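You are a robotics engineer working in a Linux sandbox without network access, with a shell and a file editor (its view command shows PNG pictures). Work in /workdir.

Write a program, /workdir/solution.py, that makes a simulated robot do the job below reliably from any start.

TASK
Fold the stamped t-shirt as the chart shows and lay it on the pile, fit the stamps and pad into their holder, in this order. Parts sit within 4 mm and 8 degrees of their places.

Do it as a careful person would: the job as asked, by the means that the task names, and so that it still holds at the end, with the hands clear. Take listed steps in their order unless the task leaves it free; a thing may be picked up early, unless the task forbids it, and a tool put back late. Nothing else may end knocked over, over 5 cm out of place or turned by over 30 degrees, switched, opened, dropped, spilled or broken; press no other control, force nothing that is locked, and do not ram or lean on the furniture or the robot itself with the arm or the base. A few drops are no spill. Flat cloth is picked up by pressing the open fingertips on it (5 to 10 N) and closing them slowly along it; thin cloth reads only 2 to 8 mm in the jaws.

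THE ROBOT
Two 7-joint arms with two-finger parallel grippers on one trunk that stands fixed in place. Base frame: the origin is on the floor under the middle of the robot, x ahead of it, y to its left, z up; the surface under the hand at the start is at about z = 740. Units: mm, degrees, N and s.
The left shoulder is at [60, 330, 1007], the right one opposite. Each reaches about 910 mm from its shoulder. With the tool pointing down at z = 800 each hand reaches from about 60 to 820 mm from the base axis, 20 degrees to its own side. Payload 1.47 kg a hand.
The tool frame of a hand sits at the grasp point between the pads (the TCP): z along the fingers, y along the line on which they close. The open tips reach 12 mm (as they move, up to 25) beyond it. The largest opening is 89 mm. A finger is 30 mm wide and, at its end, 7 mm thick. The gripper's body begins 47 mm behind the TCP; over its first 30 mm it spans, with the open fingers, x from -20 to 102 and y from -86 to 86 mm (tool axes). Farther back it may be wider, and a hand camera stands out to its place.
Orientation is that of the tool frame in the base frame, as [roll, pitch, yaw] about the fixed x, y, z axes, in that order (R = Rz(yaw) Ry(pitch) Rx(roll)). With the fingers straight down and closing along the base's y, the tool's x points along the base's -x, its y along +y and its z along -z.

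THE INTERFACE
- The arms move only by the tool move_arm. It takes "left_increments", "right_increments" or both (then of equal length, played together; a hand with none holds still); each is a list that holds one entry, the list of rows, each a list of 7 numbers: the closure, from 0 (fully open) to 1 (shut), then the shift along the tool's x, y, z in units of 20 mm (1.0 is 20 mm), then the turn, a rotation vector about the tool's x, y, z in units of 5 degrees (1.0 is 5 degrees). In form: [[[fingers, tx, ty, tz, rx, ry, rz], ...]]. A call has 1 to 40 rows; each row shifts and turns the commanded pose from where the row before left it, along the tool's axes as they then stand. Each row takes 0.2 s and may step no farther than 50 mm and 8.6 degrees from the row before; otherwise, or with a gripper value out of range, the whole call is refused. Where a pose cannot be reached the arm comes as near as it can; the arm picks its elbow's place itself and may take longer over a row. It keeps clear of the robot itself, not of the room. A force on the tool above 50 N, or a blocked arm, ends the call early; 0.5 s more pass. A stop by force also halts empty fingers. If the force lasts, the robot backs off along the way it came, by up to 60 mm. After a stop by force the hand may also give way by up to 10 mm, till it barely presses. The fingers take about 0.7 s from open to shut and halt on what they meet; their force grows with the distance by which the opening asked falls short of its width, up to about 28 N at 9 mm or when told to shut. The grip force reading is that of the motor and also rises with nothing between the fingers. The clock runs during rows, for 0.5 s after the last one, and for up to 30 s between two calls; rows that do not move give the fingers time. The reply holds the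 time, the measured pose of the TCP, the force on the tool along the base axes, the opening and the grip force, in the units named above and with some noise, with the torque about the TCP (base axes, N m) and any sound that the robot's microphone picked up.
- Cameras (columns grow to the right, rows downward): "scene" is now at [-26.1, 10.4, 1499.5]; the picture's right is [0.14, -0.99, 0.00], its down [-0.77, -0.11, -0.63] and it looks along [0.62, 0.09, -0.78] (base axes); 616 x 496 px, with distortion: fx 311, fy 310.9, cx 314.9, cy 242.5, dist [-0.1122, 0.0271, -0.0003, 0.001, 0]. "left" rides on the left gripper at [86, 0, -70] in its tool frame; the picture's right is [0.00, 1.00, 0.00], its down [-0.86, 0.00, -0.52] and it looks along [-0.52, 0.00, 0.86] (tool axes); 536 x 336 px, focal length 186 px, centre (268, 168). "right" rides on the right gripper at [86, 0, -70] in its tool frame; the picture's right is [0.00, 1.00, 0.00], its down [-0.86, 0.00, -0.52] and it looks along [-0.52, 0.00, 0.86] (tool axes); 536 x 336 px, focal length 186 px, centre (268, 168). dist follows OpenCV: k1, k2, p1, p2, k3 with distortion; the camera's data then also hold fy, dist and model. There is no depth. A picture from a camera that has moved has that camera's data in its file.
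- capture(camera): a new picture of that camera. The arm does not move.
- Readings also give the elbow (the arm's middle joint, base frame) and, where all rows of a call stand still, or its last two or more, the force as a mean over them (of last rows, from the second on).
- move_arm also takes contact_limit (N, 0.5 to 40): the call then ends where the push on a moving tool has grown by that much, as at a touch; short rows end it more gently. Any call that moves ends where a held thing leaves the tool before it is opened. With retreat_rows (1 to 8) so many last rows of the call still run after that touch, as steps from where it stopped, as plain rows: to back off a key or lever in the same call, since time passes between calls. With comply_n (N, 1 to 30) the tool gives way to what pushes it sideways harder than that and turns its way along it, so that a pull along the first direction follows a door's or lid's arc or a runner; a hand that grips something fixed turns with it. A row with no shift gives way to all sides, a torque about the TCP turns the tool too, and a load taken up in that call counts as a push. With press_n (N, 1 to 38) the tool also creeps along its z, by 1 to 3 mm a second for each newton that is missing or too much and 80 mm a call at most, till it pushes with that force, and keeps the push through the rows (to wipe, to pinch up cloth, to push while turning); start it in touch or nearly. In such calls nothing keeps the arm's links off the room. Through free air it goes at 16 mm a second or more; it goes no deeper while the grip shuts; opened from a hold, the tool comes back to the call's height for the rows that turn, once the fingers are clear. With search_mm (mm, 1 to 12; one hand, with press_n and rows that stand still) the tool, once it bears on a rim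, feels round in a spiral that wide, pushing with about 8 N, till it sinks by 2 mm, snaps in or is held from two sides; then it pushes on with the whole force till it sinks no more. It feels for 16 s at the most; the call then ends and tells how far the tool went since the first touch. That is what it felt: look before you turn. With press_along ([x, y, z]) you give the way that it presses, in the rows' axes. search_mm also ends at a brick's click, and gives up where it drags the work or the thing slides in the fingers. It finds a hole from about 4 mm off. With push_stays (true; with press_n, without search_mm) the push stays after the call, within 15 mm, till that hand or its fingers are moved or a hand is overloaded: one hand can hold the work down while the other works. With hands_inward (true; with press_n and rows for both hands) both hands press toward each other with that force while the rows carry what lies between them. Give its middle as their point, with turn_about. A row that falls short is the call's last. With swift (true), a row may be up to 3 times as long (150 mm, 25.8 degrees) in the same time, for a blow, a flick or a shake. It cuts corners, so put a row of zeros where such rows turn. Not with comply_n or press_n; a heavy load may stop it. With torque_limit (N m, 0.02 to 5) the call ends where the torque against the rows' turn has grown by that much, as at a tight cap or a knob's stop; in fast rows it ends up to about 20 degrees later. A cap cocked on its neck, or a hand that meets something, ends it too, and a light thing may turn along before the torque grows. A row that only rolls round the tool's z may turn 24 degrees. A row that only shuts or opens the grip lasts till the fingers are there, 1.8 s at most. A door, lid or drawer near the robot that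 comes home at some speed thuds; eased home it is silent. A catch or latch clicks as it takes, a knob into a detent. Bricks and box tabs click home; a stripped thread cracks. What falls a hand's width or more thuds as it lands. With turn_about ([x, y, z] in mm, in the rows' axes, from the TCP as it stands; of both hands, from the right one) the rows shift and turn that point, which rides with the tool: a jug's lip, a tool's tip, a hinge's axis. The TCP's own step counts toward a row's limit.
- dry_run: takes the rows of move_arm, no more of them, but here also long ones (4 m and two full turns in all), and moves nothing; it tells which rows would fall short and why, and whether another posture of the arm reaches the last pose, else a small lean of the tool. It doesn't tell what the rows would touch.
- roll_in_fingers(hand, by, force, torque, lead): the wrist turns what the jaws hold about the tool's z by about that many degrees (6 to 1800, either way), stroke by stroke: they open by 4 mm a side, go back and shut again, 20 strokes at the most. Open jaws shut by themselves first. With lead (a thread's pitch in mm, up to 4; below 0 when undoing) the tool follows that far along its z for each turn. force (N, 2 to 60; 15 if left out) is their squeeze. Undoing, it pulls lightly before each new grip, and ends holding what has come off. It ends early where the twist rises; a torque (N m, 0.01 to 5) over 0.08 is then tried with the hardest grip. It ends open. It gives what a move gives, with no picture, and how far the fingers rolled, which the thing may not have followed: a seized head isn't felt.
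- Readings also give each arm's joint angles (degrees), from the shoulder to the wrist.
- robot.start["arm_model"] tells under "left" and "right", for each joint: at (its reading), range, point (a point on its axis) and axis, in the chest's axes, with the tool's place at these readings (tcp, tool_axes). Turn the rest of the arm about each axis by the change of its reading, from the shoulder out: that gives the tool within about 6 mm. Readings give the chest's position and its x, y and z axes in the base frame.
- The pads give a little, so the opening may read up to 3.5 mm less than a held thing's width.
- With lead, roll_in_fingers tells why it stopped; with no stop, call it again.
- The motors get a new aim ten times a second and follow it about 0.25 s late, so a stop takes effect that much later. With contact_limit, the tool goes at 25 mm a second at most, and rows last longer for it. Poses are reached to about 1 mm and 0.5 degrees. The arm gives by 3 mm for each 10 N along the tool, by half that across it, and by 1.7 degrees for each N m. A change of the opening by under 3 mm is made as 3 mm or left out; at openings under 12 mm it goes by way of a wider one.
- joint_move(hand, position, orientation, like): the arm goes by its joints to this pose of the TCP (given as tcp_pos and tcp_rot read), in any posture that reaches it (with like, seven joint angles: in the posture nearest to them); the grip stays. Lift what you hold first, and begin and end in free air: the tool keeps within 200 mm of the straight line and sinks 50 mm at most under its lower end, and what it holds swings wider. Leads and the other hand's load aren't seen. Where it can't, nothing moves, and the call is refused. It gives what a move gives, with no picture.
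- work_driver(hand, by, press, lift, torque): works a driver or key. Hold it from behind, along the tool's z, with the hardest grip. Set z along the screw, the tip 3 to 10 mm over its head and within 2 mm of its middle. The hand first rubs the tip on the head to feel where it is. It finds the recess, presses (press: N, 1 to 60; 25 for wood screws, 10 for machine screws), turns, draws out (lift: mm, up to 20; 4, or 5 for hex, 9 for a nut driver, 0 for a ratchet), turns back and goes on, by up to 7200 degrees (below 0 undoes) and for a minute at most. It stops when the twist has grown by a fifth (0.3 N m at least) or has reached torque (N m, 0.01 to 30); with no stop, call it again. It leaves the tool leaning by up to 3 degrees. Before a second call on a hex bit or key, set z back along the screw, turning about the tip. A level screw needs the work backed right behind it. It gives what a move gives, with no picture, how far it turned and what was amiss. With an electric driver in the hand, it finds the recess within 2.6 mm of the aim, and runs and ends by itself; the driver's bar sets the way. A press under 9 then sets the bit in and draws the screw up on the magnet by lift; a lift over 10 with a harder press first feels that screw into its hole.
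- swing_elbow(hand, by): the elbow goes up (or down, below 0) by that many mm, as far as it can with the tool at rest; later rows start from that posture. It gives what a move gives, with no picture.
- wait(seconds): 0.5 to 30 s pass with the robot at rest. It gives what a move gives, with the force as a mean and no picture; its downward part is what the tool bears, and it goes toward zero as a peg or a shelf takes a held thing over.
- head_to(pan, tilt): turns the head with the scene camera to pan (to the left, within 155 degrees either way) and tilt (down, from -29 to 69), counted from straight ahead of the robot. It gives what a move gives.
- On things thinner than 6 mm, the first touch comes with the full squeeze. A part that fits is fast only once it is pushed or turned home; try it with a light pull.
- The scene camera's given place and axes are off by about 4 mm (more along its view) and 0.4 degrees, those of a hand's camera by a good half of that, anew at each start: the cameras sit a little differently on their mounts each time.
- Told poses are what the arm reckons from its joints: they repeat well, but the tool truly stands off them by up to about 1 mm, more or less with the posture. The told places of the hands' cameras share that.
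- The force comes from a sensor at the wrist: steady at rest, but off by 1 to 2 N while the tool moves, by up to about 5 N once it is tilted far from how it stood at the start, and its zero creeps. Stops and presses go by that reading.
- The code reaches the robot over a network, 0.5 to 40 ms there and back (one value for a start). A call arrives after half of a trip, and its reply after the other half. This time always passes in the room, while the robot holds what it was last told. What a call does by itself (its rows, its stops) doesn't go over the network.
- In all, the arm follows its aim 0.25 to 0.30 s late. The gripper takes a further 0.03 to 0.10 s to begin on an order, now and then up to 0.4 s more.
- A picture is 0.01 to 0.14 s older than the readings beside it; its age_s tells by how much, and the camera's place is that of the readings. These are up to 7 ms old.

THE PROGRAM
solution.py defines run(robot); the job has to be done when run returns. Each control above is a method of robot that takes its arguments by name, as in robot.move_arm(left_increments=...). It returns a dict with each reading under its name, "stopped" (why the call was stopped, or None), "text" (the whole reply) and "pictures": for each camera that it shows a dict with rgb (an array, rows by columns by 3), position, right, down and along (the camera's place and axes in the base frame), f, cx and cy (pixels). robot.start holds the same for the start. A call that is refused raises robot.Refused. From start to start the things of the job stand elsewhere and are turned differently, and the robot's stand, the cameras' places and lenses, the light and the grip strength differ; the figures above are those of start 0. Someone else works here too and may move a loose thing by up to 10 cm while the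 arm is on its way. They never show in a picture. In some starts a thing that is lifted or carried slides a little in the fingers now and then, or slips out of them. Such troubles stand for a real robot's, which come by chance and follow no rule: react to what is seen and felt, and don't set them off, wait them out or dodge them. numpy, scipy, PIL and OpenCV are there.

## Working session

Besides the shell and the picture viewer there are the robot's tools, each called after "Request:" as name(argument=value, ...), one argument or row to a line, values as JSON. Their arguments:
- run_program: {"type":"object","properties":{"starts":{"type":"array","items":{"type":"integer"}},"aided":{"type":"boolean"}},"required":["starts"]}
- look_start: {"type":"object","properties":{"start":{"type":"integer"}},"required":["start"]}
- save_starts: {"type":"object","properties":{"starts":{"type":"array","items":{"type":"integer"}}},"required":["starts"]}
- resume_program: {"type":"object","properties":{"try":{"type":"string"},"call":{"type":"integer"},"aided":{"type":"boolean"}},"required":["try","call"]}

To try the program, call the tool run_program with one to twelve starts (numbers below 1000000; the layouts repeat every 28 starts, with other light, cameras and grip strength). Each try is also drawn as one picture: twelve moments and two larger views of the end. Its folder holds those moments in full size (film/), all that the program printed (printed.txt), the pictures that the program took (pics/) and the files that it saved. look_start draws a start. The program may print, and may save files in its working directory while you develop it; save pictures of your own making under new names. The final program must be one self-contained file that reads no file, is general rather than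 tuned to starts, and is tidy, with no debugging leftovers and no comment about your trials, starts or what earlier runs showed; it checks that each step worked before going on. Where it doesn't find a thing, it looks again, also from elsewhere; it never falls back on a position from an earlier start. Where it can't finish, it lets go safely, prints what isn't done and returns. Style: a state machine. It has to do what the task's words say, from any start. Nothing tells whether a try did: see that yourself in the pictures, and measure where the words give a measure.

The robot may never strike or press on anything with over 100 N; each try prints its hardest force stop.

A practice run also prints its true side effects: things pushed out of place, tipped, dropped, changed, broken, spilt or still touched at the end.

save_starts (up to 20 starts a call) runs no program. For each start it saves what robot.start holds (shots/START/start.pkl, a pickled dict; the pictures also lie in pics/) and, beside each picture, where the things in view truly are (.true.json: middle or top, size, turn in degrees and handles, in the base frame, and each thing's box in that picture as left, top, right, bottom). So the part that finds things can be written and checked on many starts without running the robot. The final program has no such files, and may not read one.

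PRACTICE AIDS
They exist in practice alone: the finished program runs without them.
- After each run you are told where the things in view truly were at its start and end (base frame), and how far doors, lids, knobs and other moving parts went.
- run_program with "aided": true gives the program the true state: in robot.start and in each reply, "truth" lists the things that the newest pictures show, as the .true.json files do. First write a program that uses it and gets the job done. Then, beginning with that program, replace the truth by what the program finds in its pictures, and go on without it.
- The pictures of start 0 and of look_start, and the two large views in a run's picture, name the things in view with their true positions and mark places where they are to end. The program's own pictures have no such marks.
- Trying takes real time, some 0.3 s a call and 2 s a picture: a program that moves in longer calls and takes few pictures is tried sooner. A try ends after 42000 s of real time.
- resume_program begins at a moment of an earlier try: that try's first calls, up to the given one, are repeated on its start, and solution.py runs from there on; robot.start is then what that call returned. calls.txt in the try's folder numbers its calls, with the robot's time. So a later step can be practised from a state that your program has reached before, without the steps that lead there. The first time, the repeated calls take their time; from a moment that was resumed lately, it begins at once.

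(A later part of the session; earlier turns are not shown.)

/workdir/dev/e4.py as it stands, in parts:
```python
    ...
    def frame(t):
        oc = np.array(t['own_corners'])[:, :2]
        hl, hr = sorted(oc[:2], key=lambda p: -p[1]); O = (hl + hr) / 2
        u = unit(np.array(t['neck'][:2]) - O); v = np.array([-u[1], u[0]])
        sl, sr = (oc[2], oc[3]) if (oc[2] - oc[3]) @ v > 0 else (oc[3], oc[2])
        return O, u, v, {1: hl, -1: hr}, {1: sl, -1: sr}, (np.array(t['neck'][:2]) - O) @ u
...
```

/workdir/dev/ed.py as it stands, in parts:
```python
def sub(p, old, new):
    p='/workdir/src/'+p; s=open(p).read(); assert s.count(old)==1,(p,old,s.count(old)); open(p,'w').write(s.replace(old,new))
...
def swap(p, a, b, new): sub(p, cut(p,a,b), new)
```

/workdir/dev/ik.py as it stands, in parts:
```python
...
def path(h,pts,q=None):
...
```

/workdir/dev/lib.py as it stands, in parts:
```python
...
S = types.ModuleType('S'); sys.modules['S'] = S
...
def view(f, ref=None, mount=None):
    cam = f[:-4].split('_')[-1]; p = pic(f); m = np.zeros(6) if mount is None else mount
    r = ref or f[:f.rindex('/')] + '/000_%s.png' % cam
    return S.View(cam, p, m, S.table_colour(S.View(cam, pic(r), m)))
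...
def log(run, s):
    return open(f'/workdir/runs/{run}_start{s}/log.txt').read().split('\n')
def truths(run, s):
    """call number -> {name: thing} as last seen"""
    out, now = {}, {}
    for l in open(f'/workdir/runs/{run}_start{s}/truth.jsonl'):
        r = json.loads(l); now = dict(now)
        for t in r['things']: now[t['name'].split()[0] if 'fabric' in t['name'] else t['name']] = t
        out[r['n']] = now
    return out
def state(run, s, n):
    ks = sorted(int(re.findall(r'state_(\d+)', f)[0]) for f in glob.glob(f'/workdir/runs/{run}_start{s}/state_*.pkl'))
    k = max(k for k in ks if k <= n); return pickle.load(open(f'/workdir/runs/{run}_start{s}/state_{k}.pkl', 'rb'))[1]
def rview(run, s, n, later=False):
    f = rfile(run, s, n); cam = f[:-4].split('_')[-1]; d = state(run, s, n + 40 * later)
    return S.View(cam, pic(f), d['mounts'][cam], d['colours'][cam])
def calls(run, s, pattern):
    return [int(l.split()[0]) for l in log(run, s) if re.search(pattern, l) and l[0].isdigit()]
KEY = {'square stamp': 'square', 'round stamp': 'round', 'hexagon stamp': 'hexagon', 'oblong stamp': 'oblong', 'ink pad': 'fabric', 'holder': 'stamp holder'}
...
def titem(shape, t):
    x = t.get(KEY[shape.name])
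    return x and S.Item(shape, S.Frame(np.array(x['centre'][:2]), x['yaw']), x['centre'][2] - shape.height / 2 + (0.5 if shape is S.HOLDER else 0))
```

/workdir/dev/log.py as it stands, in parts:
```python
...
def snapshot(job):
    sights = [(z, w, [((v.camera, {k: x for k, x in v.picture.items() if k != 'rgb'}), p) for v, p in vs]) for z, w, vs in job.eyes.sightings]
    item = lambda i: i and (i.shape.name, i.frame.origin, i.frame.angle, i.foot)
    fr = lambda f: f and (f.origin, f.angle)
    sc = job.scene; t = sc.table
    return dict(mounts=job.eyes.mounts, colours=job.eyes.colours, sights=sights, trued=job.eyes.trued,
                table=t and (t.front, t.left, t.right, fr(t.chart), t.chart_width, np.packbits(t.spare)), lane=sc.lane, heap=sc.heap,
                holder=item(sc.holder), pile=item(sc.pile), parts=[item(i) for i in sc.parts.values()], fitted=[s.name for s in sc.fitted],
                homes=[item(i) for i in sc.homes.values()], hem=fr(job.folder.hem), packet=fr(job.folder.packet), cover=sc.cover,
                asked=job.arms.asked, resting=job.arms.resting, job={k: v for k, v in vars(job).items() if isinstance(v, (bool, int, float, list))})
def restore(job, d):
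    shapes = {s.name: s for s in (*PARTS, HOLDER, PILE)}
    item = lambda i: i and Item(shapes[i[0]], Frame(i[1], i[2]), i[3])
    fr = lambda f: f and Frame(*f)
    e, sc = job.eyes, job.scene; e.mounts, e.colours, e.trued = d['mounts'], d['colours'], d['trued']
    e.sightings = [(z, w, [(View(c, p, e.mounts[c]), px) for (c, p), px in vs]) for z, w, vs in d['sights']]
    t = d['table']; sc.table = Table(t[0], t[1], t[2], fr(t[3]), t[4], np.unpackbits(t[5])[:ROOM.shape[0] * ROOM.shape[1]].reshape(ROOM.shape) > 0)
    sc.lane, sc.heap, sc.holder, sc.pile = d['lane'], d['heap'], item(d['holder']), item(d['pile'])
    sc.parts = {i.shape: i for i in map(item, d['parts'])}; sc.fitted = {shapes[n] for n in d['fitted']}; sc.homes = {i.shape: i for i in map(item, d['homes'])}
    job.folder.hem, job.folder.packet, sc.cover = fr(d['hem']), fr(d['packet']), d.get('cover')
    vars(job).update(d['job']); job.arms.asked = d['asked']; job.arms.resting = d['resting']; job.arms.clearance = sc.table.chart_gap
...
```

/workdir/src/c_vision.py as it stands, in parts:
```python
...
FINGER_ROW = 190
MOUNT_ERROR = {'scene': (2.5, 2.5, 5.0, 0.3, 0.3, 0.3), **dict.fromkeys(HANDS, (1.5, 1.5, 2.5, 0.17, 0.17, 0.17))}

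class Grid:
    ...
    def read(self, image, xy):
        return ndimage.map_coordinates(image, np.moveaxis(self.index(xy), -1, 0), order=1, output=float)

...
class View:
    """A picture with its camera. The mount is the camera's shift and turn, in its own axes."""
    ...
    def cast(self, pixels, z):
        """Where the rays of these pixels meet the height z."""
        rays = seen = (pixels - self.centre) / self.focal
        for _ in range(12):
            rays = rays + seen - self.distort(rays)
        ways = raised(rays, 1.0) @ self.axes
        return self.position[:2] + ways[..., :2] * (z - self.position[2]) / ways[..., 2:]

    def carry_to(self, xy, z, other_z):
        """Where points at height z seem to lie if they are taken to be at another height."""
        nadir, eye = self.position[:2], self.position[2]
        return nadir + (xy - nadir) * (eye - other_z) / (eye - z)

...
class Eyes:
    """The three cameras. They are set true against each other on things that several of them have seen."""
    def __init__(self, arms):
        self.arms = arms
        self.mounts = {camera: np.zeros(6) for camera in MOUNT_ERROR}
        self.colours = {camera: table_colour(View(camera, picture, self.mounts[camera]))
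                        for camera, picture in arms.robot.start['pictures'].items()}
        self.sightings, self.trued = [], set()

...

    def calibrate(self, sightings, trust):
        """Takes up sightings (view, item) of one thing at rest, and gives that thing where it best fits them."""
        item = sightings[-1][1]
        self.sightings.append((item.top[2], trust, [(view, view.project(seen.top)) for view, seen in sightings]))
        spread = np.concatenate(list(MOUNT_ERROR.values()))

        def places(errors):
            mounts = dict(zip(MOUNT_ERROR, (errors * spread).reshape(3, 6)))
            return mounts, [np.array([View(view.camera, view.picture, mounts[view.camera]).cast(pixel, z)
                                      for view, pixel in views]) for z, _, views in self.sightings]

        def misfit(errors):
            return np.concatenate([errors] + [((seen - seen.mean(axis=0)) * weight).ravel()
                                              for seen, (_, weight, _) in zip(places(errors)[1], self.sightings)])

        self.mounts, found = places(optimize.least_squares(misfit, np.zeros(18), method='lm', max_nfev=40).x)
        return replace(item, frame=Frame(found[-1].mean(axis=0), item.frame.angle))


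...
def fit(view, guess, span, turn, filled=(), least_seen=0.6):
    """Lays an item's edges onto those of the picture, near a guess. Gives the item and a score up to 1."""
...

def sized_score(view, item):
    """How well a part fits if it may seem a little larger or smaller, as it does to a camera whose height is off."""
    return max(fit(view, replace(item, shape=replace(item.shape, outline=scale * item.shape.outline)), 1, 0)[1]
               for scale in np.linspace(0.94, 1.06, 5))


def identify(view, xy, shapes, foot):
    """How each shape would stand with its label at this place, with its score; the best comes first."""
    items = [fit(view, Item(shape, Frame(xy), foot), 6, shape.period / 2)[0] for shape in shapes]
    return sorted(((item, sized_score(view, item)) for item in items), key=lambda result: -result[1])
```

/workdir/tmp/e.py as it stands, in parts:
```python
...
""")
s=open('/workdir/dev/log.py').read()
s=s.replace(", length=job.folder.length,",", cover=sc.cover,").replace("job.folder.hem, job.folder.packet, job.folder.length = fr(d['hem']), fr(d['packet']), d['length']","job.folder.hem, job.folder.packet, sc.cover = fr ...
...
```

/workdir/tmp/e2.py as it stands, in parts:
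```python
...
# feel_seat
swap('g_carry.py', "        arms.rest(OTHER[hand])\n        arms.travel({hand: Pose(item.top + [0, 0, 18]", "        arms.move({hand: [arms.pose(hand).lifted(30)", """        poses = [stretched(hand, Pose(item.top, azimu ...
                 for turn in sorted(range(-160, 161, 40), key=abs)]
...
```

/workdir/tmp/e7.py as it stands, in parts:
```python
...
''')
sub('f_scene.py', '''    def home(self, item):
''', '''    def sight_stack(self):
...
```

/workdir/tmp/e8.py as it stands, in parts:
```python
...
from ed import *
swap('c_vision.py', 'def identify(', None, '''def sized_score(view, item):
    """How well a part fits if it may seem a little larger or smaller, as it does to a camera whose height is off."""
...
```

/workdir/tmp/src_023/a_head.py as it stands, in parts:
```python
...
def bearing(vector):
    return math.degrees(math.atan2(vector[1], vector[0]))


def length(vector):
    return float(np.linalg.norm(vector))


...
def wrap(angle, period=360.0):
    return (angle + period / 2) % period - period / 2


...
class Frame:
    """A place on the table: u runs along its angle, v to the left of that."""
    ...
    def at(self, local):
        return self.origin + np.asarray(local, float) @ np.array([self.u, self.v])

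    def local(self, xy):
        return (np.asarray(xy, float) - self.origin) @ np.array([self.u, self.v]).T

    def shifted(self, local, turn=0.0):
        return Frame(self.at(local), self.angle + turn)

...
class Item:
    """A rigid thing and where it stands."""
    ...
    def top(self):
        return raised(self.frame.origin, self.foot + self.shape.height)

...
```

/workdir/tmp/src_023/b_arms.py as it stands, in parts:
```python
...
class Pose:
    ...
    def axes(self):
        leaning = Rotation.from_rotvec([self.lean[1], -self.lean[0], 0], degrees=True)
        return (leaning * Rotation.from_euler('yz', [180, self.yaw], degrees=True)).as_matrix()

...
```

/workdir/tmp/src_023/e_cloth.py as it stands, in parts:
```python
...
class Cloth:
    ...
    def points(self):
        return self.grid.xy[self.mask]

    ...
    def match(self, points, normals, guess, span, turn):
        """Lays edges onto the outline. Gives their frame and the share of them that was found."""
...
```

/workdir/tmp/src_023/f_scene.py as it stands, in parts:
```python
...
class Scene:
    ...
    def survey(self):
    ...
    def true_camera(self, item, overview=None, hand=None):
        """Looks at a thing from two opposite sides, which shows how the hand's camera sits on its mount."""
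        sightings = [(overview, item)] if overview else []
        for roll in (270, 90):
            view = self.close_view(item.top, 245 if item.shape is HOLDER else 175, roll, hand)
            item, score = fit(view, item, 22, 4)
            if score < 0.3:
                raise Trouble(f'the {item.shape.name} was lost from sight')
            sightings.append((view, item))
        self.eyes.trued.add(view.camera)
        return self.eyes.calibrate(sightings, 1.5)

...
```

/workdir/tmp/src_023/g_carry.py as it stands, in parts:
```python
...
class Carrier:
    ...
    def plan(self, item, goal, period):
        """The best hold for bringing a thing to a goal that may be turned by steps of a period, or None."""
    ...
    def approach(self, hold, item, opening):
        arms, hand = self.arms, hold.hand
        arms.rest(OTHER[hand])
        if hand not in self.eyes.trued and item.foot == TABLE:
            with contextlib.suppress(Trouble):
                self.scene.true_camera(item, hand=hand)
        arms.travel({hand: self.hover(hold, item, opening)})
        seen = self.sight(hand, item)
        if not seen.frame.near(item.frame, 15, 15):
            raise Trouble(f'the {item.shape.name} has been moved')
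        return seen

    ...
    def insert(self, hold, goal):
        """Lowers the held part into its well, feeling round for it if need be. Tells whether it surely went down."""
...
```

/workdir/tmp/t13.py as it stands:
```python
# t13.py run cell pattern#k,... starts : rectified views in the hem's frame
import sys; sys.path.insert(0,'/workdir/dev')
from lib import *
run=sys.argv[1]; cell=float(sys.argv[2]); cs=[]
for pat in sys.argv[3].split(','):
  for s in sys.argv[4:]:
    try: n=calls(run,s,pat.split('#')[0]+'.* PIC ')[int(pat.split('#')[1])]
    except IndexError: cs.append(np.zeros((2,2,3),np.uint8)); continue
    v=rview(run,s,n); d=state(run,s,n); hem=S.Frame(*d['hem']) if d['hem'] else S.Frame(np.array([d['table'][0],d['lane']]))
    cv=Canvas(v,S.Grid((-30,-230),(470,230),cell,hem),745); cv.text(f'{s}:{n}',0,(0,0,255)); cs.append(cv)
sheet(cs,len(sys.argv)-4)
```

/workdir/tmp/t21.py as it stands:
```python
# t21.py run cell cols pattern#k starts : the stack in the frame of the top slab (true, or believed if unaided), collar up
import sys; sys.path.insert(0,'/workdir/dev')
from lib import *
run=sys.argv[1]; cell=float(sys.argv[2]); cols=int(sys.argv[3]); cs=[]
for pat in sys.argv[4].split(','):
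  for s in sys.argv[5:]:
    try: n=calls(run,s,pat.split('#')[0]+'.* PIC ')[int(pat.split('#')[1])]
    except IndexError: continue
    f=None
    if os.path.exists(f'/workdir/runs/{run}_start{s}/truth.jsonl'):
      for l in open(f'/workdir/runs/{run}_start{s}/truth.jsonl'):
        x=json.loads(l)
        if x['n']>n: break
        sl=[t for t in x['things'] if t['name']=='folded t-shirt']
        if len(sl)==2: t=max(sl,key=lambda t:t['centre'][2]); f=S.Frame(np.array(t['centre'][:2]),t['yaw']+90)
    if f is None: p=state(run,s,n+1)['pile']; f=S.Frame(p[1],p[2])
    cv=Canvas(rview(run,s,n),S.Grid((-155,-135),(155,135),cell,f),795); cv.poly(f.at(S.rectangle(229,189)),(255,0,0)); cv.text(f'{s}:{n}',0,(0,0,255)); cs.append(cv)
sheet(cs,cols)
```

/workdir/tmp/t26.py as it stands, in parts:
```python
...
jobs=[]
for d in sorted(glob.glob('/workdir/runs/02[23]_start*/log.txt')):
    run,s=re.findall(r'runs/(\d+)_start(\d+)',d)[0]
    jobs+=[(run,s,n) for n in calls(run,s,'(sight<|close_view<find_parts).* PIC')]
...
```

```bash
cd /workdir
cat > tmp/t27.py <<'EOF'
# at each insertion: true part and true well relative to the hand
import sys; sys.path.insert(0,'/workdir/dev')
from lib import *
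for run in sys.argv[1].split(','):
 for d in sorted(glob.glob(f'/workdir/runs/{run}_start*/log.txt')):
  s=re.findall(r'_start(\d+)',d)[0]; L=log(run,s); T=truths(run,s); at=lambda n:T[max(k for k in T if k<=n)]
  for i,l in enumerate(L):
    if not re.match(r'\d+ insert<.* PIC',l): continue
    n=int(l.split()[0]); plan=[x for x in L[:i] if '.. plan' in x][-1]; name=re.findall(r"\('(\w+)\(",plan)[0]; sh=[p for p in S.PARTS if p.name.startswith(name)][0]
    j=next(k for k in range(i,len(L)) if '.. lower' in L[k] or 'TROUBLE' in L[k]); e=next((k for k in range(i,len(L)) if L[k].startswith('==')),len(L))
    lows=[float(x.split()[-1]) for x in L[i:e] if '.. lower' in x]
    if not lows: continue
    hand=lambda x:np.array(eval(re.findall(r' [lr](\[[^]]*\])',x)[0]),float)
    h0,h1=hand(L[i-1]),hand(L[j-1]); t=at(n); p,H=titem(sh,t),titem(S.HOLDER,t)
    if not p or not H: continue
    w=H.frame.shifted(sh.well); off=w.local(p.frame.origin+(h1-h0)[:2])
    if len(lows)>1 or lows[0]>2.5 or '-a' in sys.argv: print(s,n,name,plan.split("'")[5],plan.split(',')[-1][:-1],'off',off.round(1),'turn',round(S.wrap(p.frame.angle-w.angle,sh.period),1),'hang',round(h0[2]-p.foot,1),'tilt',t[KEY[sh.name]].get('tilt'),lows[0],lows[-1],len(lows))
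EOF
python3 tmp/t27.py 022,023 | cut -c1-150; python3 tmp/t27.py 022,023 -a | wc -l
```

```text
396 272 ink right  -24 off [ 1.3 -1.4] turn 0.0 hang 37.0 tilt 1 8.2 -0.8 7
396 305 round right  -16 off [ 1.2 -0.6] turn -14.0 hang 43.0 tilt 0 4.7 4.4 14
396 416 hexagon right  0 off [-0.5 -0.7] turn -1.0 hang 36.0 tilt 0 5.3 4.6 14
396 470 oblong right  0 off [ 0.6 -0.6] turn 0.0 hang 38.0 tilt 1 3.0 2.4 12
396 520 hexagon right  0 off [ 1.2 -5.5] turn -1.0 hang 43.0 tilt 0 16.2 7.2 6
396 554 hexagon right  0 off [-1.8 -6. ] turn 0.0 hang 43.0 tilt 1 16.7 7.0 10
396 600 hexagon right  0 off [-0.9 -4.8] turn 0.0 hang 44.0 tilt 1 18.8 9.4 2
396 622 hexagon right  0 off [ 1.1 -4.5] turn 1.0 hang 41.0 tilt 4 16.3 7.6 2
396 644 hexagon right  0 off [-0.1 -6.6] turn -1.0 hang 42.0 tilt 4 15.7 6.9 2
396 666 hexagon right  0 off [ 0.9 -6.5] turn 0.0 hang 42.0 tilt 5 16.4 7.6 2
398 286 ink left  0 off [1.3 0.5] turn -1.0 hang 29.0 tilt 0 9.1 -0.1 8
400 207 ink left  0 off [ 0.3 -2.5] turn 1.0 hang 31.0 tilt 0 10.2 1.2 5
402 260 square left  0 off [-1.7  1.3] turn 0.0 hang 38.0 tilt 1 3.5 2.4 13
402 311 ink left  0 off [-1.4 -1.8] turn 1.0 hang 34.0 tilt 8 14.9 5.5 7
404 216 square left  0 off [-0.9  0.1] turn 0.0 hang 34.0 tilt 0 2.5 2.4 2
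404 247 ink left  0 off [0.6 1.6] turn 0.0 hang 30.0 tilt 0 9.6 0.7 2
404 313 square left  0 off [-7.9 -0.6] turn 0.0 hang 43.0 tilt 11 9.1 8.3 14
404 370 round left  0 off [-8.3  2.5] turn 12.0 hang 43.0 tilt 13 18.1 17.0 14
404 442 round left  0 off [-8.7  3.7] turn 8.0 hang 43.0 tilt 13 9.6 8.8 14
404 514 round left  0 off [-8.3  3.5] turn 8.0 hang 44.0 tilt 14 18.5 9.6 2
404 536 square left  0 off [-1.9 -0.9] turn 0.0 hang 40.0 tilt 1 5.1 4.7 14
404 593 round left  0 off [-11.4   1.7] turn 7.0 hang 42.0 tilt 18 9.5 8.5 14
405 219 ink left  0 off [ 0.  -1.2] turn 0.0 hang 34.0 tilt 0 8.8 -0.1 4
405 295 square left  0 off [-2.6  0.7] turn 1.0 hang 40.0 tilt 1 5.3 4.7 14
409 327 ink left  0 off [-1.3 -0.2] turn 1.0 hang 30.0 tilt 1 8.5 0.2 5
409 353 hexagon left  -16 off [-0.5 -1.4] turn 1.0 hang 43.0 tilt 0 5.3 4.2 14
416 326 round left  -16 off [-0.8 -2.7] turn -16.0 hang 39.0 tilt 1 9.1 0.0 4
416 351 oblong right  -8 off [4.3 0.2] turn 0.0 hang 37.0 tilt 0 9.5 0.3 3
416 419 ink right  0 off [-2.6  0.9] turn 1.0 hang 33.0 tilt 0 16.0 6.9 2
417 350 square right  -24 off [-0.3  0.6] turn 1.0 hang 42.0 tilt 1 3.3 5.7 14
417 410 ink left  0 off [-4.6 -0.3] turn 1.0 hang 38.0 tilt 6 10.7 9.8 6
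421 247 ink left  0 off [0.1 2.9] turn 0.0 hang 30.0 tilt 1 9.5 0.3 2
421 265 hexagon left  0 off [-0.6 -1.9] turn 0.0 hang 38.0 tilt 0 3.6 2.9 14
422 243 round left  0 off [-2.5  3.3] turn 29.0 hang 43.0 tilt 0 17.6 8.9 3
425 220 ink left  0 off [2.6 0.3] turn 1.0 hang 30.0 tilt 0 9.6 9.6 14
425 309 ink left  0 off [3.9 2.1] turn 1.0 hang 34.0 tilt 1 13.6 4.7 10
434 245 square left  0 off [27.5 -1.3] turn -2.0 hang 38.0 tilt 24 16.4 15.4 14
434 367 square left  0 off [-2.2 -0.8] turn 0.0 hang 39.0 tilt 2 4.6 4.1 14
434 421 ink left  0 off [2.5 3.6] turn 1.0 hang 30.0 tilt 1 9.7 9.5 14
434 483 ink left  0 off [-0.2  2. ] turn 0.0 hang 31.0 tilt 0 10.3 5.1 14
436 253 hexagon left  0 off [-1.6  1.8] turn 0.0 hang 35.0 tilt 0 9.2 0.0 4
436 276 square left  0 off [-0.3  0.1] turn 1.0 hang 37.0 tilt 1 2.6 2.4 4
443 219 ink left  0 off [1.  3.6] turn 1.0 hang 37.0 tilt 1 12.7 3.5 2
102
```

```bash
cd /workdir; cat > tmp/t28.py <<'EOF'
# camera height error from the holder (true_camera pictures) and from parts
import sys; sys.path.insert(0,'/workdir/dev')
from lib import *
from multiprocessing import Pool
from dataclasses import replace
cv2.setNumThreads(1)
LF=np.arange(-10,10.1,2)
def lift(v,it):
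    z=it.top[2]
    sc=np.array([S.fit(v,S.Item(it.shape,S.Frame(v.carry_to(it.frame.origin,z,z+d),it.frame.angle),it.foot+d),1.5,0)[1] for d in LF])
    w=np.exp((sc-sc.max())/0.015); return round(float(w@LF/w.sum()),1)
def raw(run,s,n):
    v=rview(run,s,n); return S.View(v.camera,v.picture,np.zeros(6),v.table_colour)
def one(a):
    run,s=a; T=truths(run,s); at=lambda n:T[max(k for k in T if k<=n)]; out=[]
    for n in calls(run,s,'true_camera<survey.* PIC'):
        v=raw(run,s,n); it=S.fit(v,titem(S.HOLDER,at(n)),10,3)[0]; it=replace(it,foot=740); out.append((v.camera[0],'H',lift(v,it)))
    cam=v.camera; ps=[]
    for n in calls(run,s,'sight<approach.* PIC '+cam)[:6]:
        v=raw(run,s,n); aim=v.cast(np.array([268.,110.]),766); its=[i for i in (titem(sh,at(n)) for sh in S.PARTS) if i and abs(i.foot-740)<1.5]
        it=min(its,key=lambda i:S.length(i.frame.origin-aim))
        if S.length(it.frame.origin-aim)<40: it=S.fit(v,replace(it,foot=740),8,2)[0]; ps.append((it.shape.name[:2],lift(v,it)))
    m=state(run,s,60)['mounts'][cam]
    return f'{s} {out} {ps} mount {m[:3].round(1)}'.replace("'",'')
jobs=[re.findall(r'runs/(\d+)_start(\d+)',d)[0] for d in sorted(glob.glob('/workdir/runs/02[23]_start*/log.txt'))]
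with Pool(2) as p:
    for r in p.imap(one,jobs): print(r)
EOF
time python3 tmp/t28.py | cut -c1-190
```

```text
396 [(r, H, -1.3), (r, H, -2.0)] [(in, -3.5), (ro, -2.2), (he, -2.6), (ob, -2.5)] mount [ 2.9 -0.4 -0.1]
398 [(l, H, 4.7), (l, H, 4.4)] [(ro, 6.0), (in, 5.4), (sq, 5.6)] mount [0.6 1.8 1.4]
400 [(l, H, 0.7), (l, H, 1.0)] [(sq, 0.8), (ob, 0.9), (he, 0.3), (in, 0.3)] mount [ 0.5 -0.2  0.1]
402 [(l, H, 2.1), (l, H, 2.2)] [(ob, 3.0), (sq, 1.9), (in, 0.8), (ro, 3.3)] mount [1.4 0.4 0.5]
403 [(l, H, -2.4), (l, H, -2.9)] [(ob, -2.9), (ro, -1.6), (he, -2.8), (in, -2.7)] mount [ 0.7 -0.2  0.2]
404 [(l, H, 1.0), (l, H, 0.6)] [(in, 1.0), (he, 2.2), (ro, 2.6), (sq, 0.4)] mount [0.9 0.2 0.3]
405 [(r, H, -3.0), (r, H, -4.3)] [(he, -4.9)] mount [-1.   1.3  1.2]
409 [(l, H, -0.8), (l, H, -1.1)] [(in, -1.7), (ob, -1.8), (ro, -0.7), (he, -2.4), (in, -2.1)] mount [ 2.2 -2.1 -1.6]
413 [(l, H, -1.2), (l, H, -1.2)] [(sq, -1.0), (ob, -0.7), (in, -1.3), (he, -1.2)] mount [-1.4 -0.1  0. ]
414 [(l, H, 0.5), (l, H, 0.1)] [(in, -0.2), (ob, -0.0)] mount [1.3 0.5 0.6]
416 [(r, H, -5.0), (r, H, -4.9)] [(sq, -5.3), (ob, -6.0), (he, -4.3), (in, -5.2)] mount [-2.2 -0.1  0.5]
417 [(r, H, -0.9), (r, H, -0.8)] [(he, -0.9), (ro, -0.0), (he, -2.2), (ro, -0.8), (ob, -0.4), (sq, -0.7)] mount [-0.1  0.2  0.3]
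421 [(l, H, 0.7), (l, H, 0.7)] [(sq, 1.1), (in, 0.8), (he, 2.2), (ob, 1.2)] mount [3.3 1.6 1.5]
422 [(l, H, -1.3), (l, H, -1.2)] [(he, -1.9), (in, -1.3), (ob, -0.9), (sq, -0.9)] mount [0.1 0.3 0.5]
424 [(r, H, -2.3), (r, H, -2.2)] [] mount [2.3 0.1 0.3]
425 [(l, H, -0.1), (l, H, -0.2)] [(sq, 0.2), (ro, 0.4), (in, -0.9), (ob, -0.3)] mount [2.1 0.9 0.8]
428 [(l, H, -0.4), (l, H, -0.1)] [(sq, -0.1), (ob, 0.4)] mount [0.7 1.3 1.1]
432 [(l, H, 2.1), (l, H, 1.7)] [(in, 1.8), (he, 1.6), (ro, 3.3)] mount [0.2 1.5 1.4]
434 [(l, H, 4.1), (l, H, 4.2)] [(sq, 3.3), (ob, 3.4), (ro, 4.1), (he, 3.2)] mount [ 0.2 -0.9 -0.4]
436 [(l, H, 3.5), (l, H, 3.7)] [(he, 3.0), (sq, 3.2), (ro, 4.3), (ob, 2.1), (ob, 3.2)] mount [ 1.3 -0.5 -0.2]
438 [(l, H, -2.3), (l, H, -1.6)] [(sq, -1.4), (ob, -1.4), (he, -2.9), (in, -2.4)] mount [0.4 0.5 0.6]
439 [(l, H, 2.5), (l, H, 2.8)] [(sq, 1.6), (ro, 3.4), (ob, 0.9), (in, 2.1), (he, 2.0)] mount [ 0.5 -0.8  0.1]
443 [(l, H, 1.9), (l, H, 2.7)] [(sq, 2.2), (in, 2.2), (ro, 3.7), (he, 1.7)] mount [ 2.  -0.6 -0.1]
446 [(l, H, 7.1), (l, H, 6.6)] [(in, 6.0), (ob, 5.6), (sq, 5.6), (he, 5.7), (ro, 6.4)] mount [ 0.8  0.2 -0.2]
real	0m38.450s
user	1m1.883s
sys	0m11.131s
```

```bash
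cd /workdir && cat > tmp/e9.py <<'EOF'
import sys; sys.path.insert(0,'/workdir/dev')
from ed import *
swap('c_vision.py', 'def sized_score(', 'def identify(', '''def seeming_lift(view, item):
    """How much higher a thing seems to stand by its size, as it does to a camera whose height is off, and its score then."""
    lifts, top = np.linspace(-8, 8, 7), item.top[2]
    frames = [Frame(view.carry_to(item.frame.origin, top, top + lift), item.frame.angle) for lift in lifts]
    scores = np.array([fit(view, Item(item.shape, frame, item.foot + lift), 1.5, 0)[1] for frame, lift in zip(frames, lifts)])
    return np.average(lifts, weights=np.exp((scores - scores.max()) / 0.015)), scores.max()


''')
sub('c_vision.py', '(item, sized_score(view, item))', '(item, seeming_lift(view, item)[1])')
sub('c_vision.py', '(1.5, 1.5, 2.5, 0.17, 0.17, 0.17)', '(1.5, 1.5, 3.5, 0.17, 0.17, 0.17)')
sub('c_vision.py', 'self.sightings, self.trued = [], set()', 'self.sightings, self.heights = [], []')
sub('c_vision.py', '''    def calibrate(self, sightings, trust):
''', '''    def trued(self, camera):
        return any(view.camera == camera for view, _ in self.heights)

    def gauge(self, view, item):
        """Notes how high a camera truly stood, by the size that a thing has in its picture."""
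        self.heights.append((view, view.position[2] - seeming_lift(view, item)[0]))

    def calibrate(self, sightings, trust):
''')
swap('c_vision.py', '        def places(errors):', '        return replace(item, frame=Frame(found', '''        def remounted(view, errors):
            return View(view.camera, view.picture, mounts(errors)[view.camera])

        def mounts(errors):
            return dict(zip(MOUNT_ERROR, (errors * spread).reshape(3, 6)))

        def places(errors, z, views):
            return np.array([remounted(view, errors).cast(pixel, z) for view, pixel in views])

        def misfit(errors):
            seen = [weight * places(errors, z, views) for z, weight, views in self.sightings]
            return np.concatenate([errors, [remounted(view, errors).position[2] - z for view, z in self.heights],
                                   *((points - points.mean(axis=0)).ravel() for points in seen)])

        best = optimize.least_squares(misfit, np.zeros(18), method='lm', max_nfev=40).x
        self.mounts = mounts(best)
''')
sub('c_vision.py', 'Frame(found[-1].mean(axis=0), item.frame.angle)', 'Frame(places(best, item.top[2], self.sightings[-1][2]).mean(axis=0), item.frame.angle)')
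sub('f_scene.py', '''        self.eyes.trued.add(view.camera)
''', '''        for view, item in sightings[-2:]:
            self.eyes.gauge(view, item)
''')
sub('g_carry.py', 'if hand not in self.eyes.trued and', 'if not self.eyes.trued(hand) and')
EOF
python3 tmp/e9.py
python3 - <<'EOF'
import re
p='/workdir/dev/log.py'; s=open(p).read()
s=s.replace("trued=job.eyes.trued,", "heights=[((v.camera, {k: x for k, x in v.picture.items() if k != 'rgb'}), z) for v, z in job.eyes.heights],")
s=s.replace("e.mounts, e.colours, e.trued = d['mounts'], d['colours'], d['trued']", "e.mounts, e.colours = d['mounts'], d['colours']; e.heights = [(View(c, p, e.mounts[c]), z) for (c, p), z in d.get('heights', [])]")
open(p,'w').write(s)
EOF
cat > tmp/t29.py <<'EOF'
# well error relative to the held part, with the old and the new calibration
import sys; sys.path.insert(0,'/workdir/dev')
from lib import *
from multiprocessing import Pool
from dataclasses import replace
cv2.setNumThreads(1)
def one(a):
    run,s=a; L=log(run,s); T=truths(run,s); at=lambda n:T[max(k for k in T if k<=n)]; out=[]
    ins=calls(run,s,r'^\d+ insert<.* PIC')
    if not ins: return out
    d=state(run,s,ins[-1]); e=S.Eyes.__new__(S.Eyes); e.mounts=d['mounts']; e.heights=[]
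    e.sightings=[(z,w,[(S.View(c,p,e.mounts[c]),px) for (c,p),px in vs]) for z,w,vs in d['sights']]
    for n in calls(run,s,'true_camera<.* PIC'):
        v=rview(run,s,n); aim=v.cast(np.array([268.,110.]),760); sv='survey' in [l for l in L if l.startswith(f'{n} ')][0]
        its=[i for i in (titem(sh,at(n)) for sh in ((S.HOLDER,) if sv else (S.HOLDER,*S.PARTS))) if i]
        it=replace(min(its,key=lambda i:S.length(i.frame.origin-aim)),foot=740); e.gauge(v,S.fit(v,it,10,3)[0])
    z,w,vs=e.sightings.pop(); e.calibrate([(v,S.Item(S.HOLDER,S.Frame(v.cast(px,z)),z-17)) for v,px in vs],w)
    for n in ins:
        i=[k for k,l in enumerate(L) if l.startswith(f'{n} ')][0]; plan=[x for x in L[:i] if '.. plan' in x][-1]; sh=[p for p in S.PARTS if p.name.startswith(re.findall(r"\('(\w+)\(",plan)[0])][0]
        m=max(k for k in calls(run,s,'sight<approach.* PIC') if k<n); fitted={p for p in S.PARTS if p.name in state(run,s,n)['fitted']}
        P,H=titem(sh,at(m)),titem(S.HOLDER,at(n))
        if not P or not H or abs(P.foot-740)>1.5: continue
        r=[]
        for mounts in (d['mounts'],e.mounts):
            v0,v1=(rview(run,s,k) for k in (m,n)); v0,v1=(S.View(v.camera,v.picture,mounts[v.camera],v.table_colour) for v in (v0,v1))
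            p=S.fit(v0,replace(P,foot=740),6,3*(sh is not S.ROUND))[0]; h,sc=S.fit(v1,replace(H,foot=740),5,2,fitted,0.2)
            F0,F1=(S.Frame(np.zeros(2),S.bearing(v.axes[0])) for v in (v0,v1))
            ep=F0.local(p.frame.origin-P.frame.origin); eh=F1.local(h.frame.at(sh.well)-H.frame.at(sh.well))
            r.append([eh[0],eh[1]-ep[1],ep[0],ep[1],S.wrap(h.frame.angle-H.frame.angle),sc])
        out.append((s,n,sh.name,np.array(r)))
    return out
jobs=[re.findall(r'runs/(\d+)_start(\d+)',d)[0] for d in sorted(glob.glob('/workdir/runs/02[23]_start*/log.txt'))]
with Pool(2) as p: R=sum(p.map(one,jobs),[])
A=np.array([r[3] for r in R]); print(len(A),'columns: closing err, along err, part closing, part along, angle, score')
print('mean',A.mean(0).round(2)); print('std',A.std(0).round(2))
for s,n,name,r in R:
    if name=='ink pad' or np.abs(r[:,:2]).max()>2.2: print(s,n,name[:4],r[0,[0,1,4,5]].round(1),r[1,[0,1,4,5]].round(2))
EOF
time python3 tmp/t29.py | cut -c1-150
```

```text
87 columns: closing err, along err, part closing, part along, angle, score
mean [[ 0.37 -0.17  0.12 -0.32  0.12  0.36]
 [ 0.48 -0.11  0.14 -0.32  0.12  0.4 ]]
std [[1.27 1.05 0.86 0.89 0.46 0.05]
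 [1.   0.91 0.85 0.92 0.41 0.03]]
396 272 ink  [-0.2 -0.2  0.2  0.4] [0.64 0.07 0.21 0.41]
398 244 hexa [ 0.5 -2.4 -0.3  0.2] [ 0.74 -0.37  0.25  0.33]
398 258 oblo [ 2.9 -0.5  0.8  0.3] [-0.01  0.    0.44  0.38]
398 286 ink  [-2.   1.6 -0.   0.3] [ 0.75  0.32 -0.37  0.36]
400 207 ink  [ 2.4 -0.7  0.   0.4] [ 2.17 -0.62  0.16  0.38]
402 311 ink  [ 0.5 -0.3  0.9  0.3] [ 1.41 -0.66  1.21  0.32]
403 220 ink  [-1.6 -0.4  0.1  0.3] [ 0.79  0.03 -0.11  0.34]
404 247 ink  [ 1.1 -0.9 -0.1  0.3] [ 1.1  -0.96 -0.11  0.35]
405 219 ink  [ 0.6  1.3 -0.3  0.3] [-0.03  1.19 -0.24  0.38]
405 277 oblo [ 2.8  0.9 -0.6  0.4] [ 2.3   1.13 -0.86  0.44]
409 327 ink  [ 0.2 -1.3  0.4  0.4] [ 0.15 -1.16  0.44  0.44]
413 209 ink  [ 1.1 -0.9  0.3  0.4] [ 1.83 -0.98  0.36  0.4 ]
413 223 hexa [2.1 0.5 0.2 0.4] [2.22 0.4  0.19 0.43]
416 310 squa [-2.8  0.4 -0.2  0.3] [ 0.67 -0.47  0.28  0.37]
416 326 roun [ 1.4  1.9 -0.2  0.3] [ 3.46  1.16 -0.4   0.32]
416 351 oblo [-2.9 -0.1  0.3  0.3] [0.75 0.39 0.29 0.43]
416 419 ink  [-0.4 -3.8 -0.   0.3] [ 1.5  -3.49  0.38  0.38]
417 410 ink  [-0.4 -0.6  0.2  0.3] [-0.53 -0.91  0.46  0.32]
421 247 ink  [ 1.6  0.3 -0.2  0.4] [ 1.64  0.22 -0.17  0.38]
422 279 ink  [ 0.1  0.6 -0.2  0.4] [ 0.17  0.65 -0.11  0.42]
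425 220 ink  [ 0.1 -1.9  0.9  0.4] [ 0.05 -1.82  0.87  0.38]
434 245 squa [ 2.5  0.2 -0.4  0.3] [-0.86  0.39 -0.42  0.34]
434 322 oblo [2.3 0.8 0.4 0.3] [0.42 0.48 0.52 0.4 ]
434 421 ink  [ 4.  -2.4  0.7  0.3] [1.97 0.89 0.44 0.42]
436 239 ink  [-0.6  0.5 -0.9  0.4] [ 1.53 -0.68 -0.84  0.44]
438 208 ink  [ 0.7 -0.8 -0.1  0.4] [ 0.69 -0.74 -0.02  0.44]
443 219 ink  [ 2.2 -2.   0.6  0.3] [ 0.67 -2.1   0.78  0.37]
real	0m41.355s
user	1m8.912s
sys	0m5.597s
```

```bash
cd /workdir; python3 tmp/t21.py 023 0.85 4 'inspect#-1' 421 422 425 434 436 438 443; python3 tmp/t20.py 023 421 422 425 434 436 438 443 | cut -c1-200
```

```text
421 169 mid [-9, 5] corners [-107, -85] [-104, 95] [119, -72] [113, 92] neck [119, 5] 779 top 817 low slab [10, 5] -2
421 197 mid [-8, 5] corners [-107, -86] [-102, 95] [120, -74] [114, 91] neck [120, 4] 778 top 818 low slab [8, 2] -4 HOME [6, -2] 6
422 177 mid [-8, 5] corners [-112, -82] [-105, 92] [111, -88] [112, 97] neck [118, 0] 779 top 819 low slab [10, 0] -3
422 208 mid [-7, 7] corners [-111, -81] [-105, 93] [111, -88] [113, 99] neck [120, 1] 778 top 819 low slab [9, 4] -2 HOME [-3, 0] 1
425 136 mid [-6, 1] corners [-104, -88] [-104, 87] [112, -93] [120, 80] neck [120, -8] 771 top 818 low slab [10, 4] -3
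425 169 mid [-6, 1] corners [-104, -89] [-105, 86] [118, -86] [112, 89] neck [119, -8] 770 top 819 low slab [8, 7] -3 HOME [-2, -3] 0
434 189 mid [-20, -1] corners [-116, -86] [-117, 88] [99, -99] [119, 72] neck [117, -5] 782 top 820 low slab [10, 0] -3
434 222 mid [-21, -2] corners [-119, -87] [-116, 89] [97, -100] [119, 71] neck [118, -5] 781 top 819 low slab [10, 6] -4 HOME [2, -4] 1
436 189 mid [-11, 3] corners [-101, -87] [-114, 78] [126, -73] [110, 95] neck [120, 6] 772 top 821 low slab [10, 1] -3
436 217 mid [-9, 4] corners [-99, -87] [-116, 79] [122, -74] [110, 98] neck [120, 11] 768 top 821 low slab [12, 6] -3 HOME [2, 2] 1
438 153 mid [-11, 4] corners [-96, -82] [-105, 80] [121, -64] [112, 78] neck [116, 2] 783 top 822 low slab [10, 4] -3
438 186 mid [-11, 5] corners [-102, -77] [-106, 80] [116, -71] [112, 81] neck [118, 5] 781 top 821 low slab [6, 0] -3 HOME [-7, -9] 1
443 157 mid [-20, 4] corners [-113, -82] [-118, 90] [109, -82] [116, 69] neck [109, 17] 783 top 819 low slab [12, -1] -3
443 196 mid [-20, 5] corners [-113, -81] [-119, 92] [110, -80] [95, 92] neck [111, 17] 783 top 820 low slab [5, -3] -2 HOME [0, -5] 4
```

View /workdir/tmp/a.png

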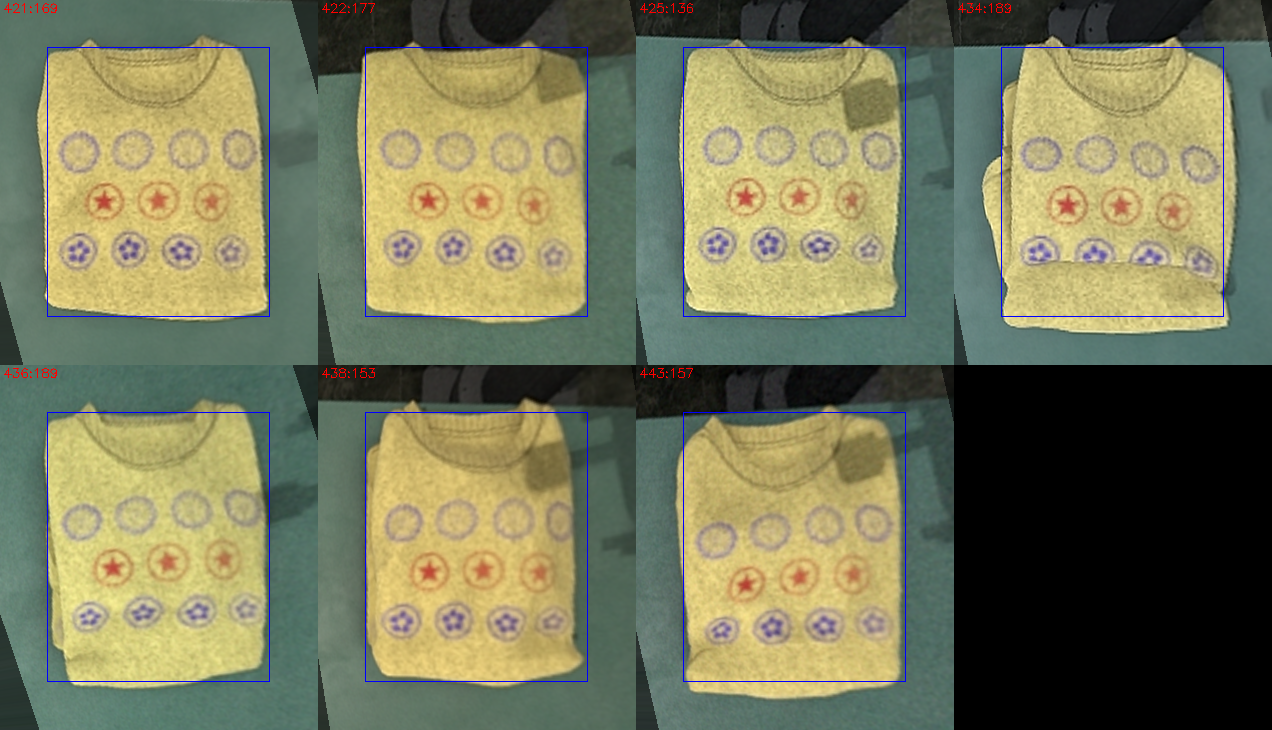

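```bash
cd /workdir && python3 tmp/t13.py 023 1.5 'fold_sides#0,fold_hem#0,look_closely<stack#0' 434 421 425 438 && grep -h 'packet (' runs/023_start*/log.txt | tr '\n' ' '; ls runs/023_start434/film | tr '\n' ' '
```

```text
  .. packet ('(565.1,4.9,-0.6)', [211, 180])   .. packet ('(646.3,-63.4,-1.7)', [217, 192])   .. packet ('(598.9,-52.9,2.0)', [212, 180])   .. packet ('(614.0,-50.2,0.8)', [221, 190])   .. packet ('(539.5,3.4,2.0)', [219, 172])   .. packet ('(616.7,-52.7,1.8)', [208, 180])   .. packet ('(549.7,-52.4,2.0)', [216, 182]) 00_0s.png 01_30s.png 02_83s.png 03_124s.png 04_176s.png 05_231s.png 06_293s.png 07_418s.png 08_515s.png 09_603s.png 10_744s.png 11_856s.png 
```

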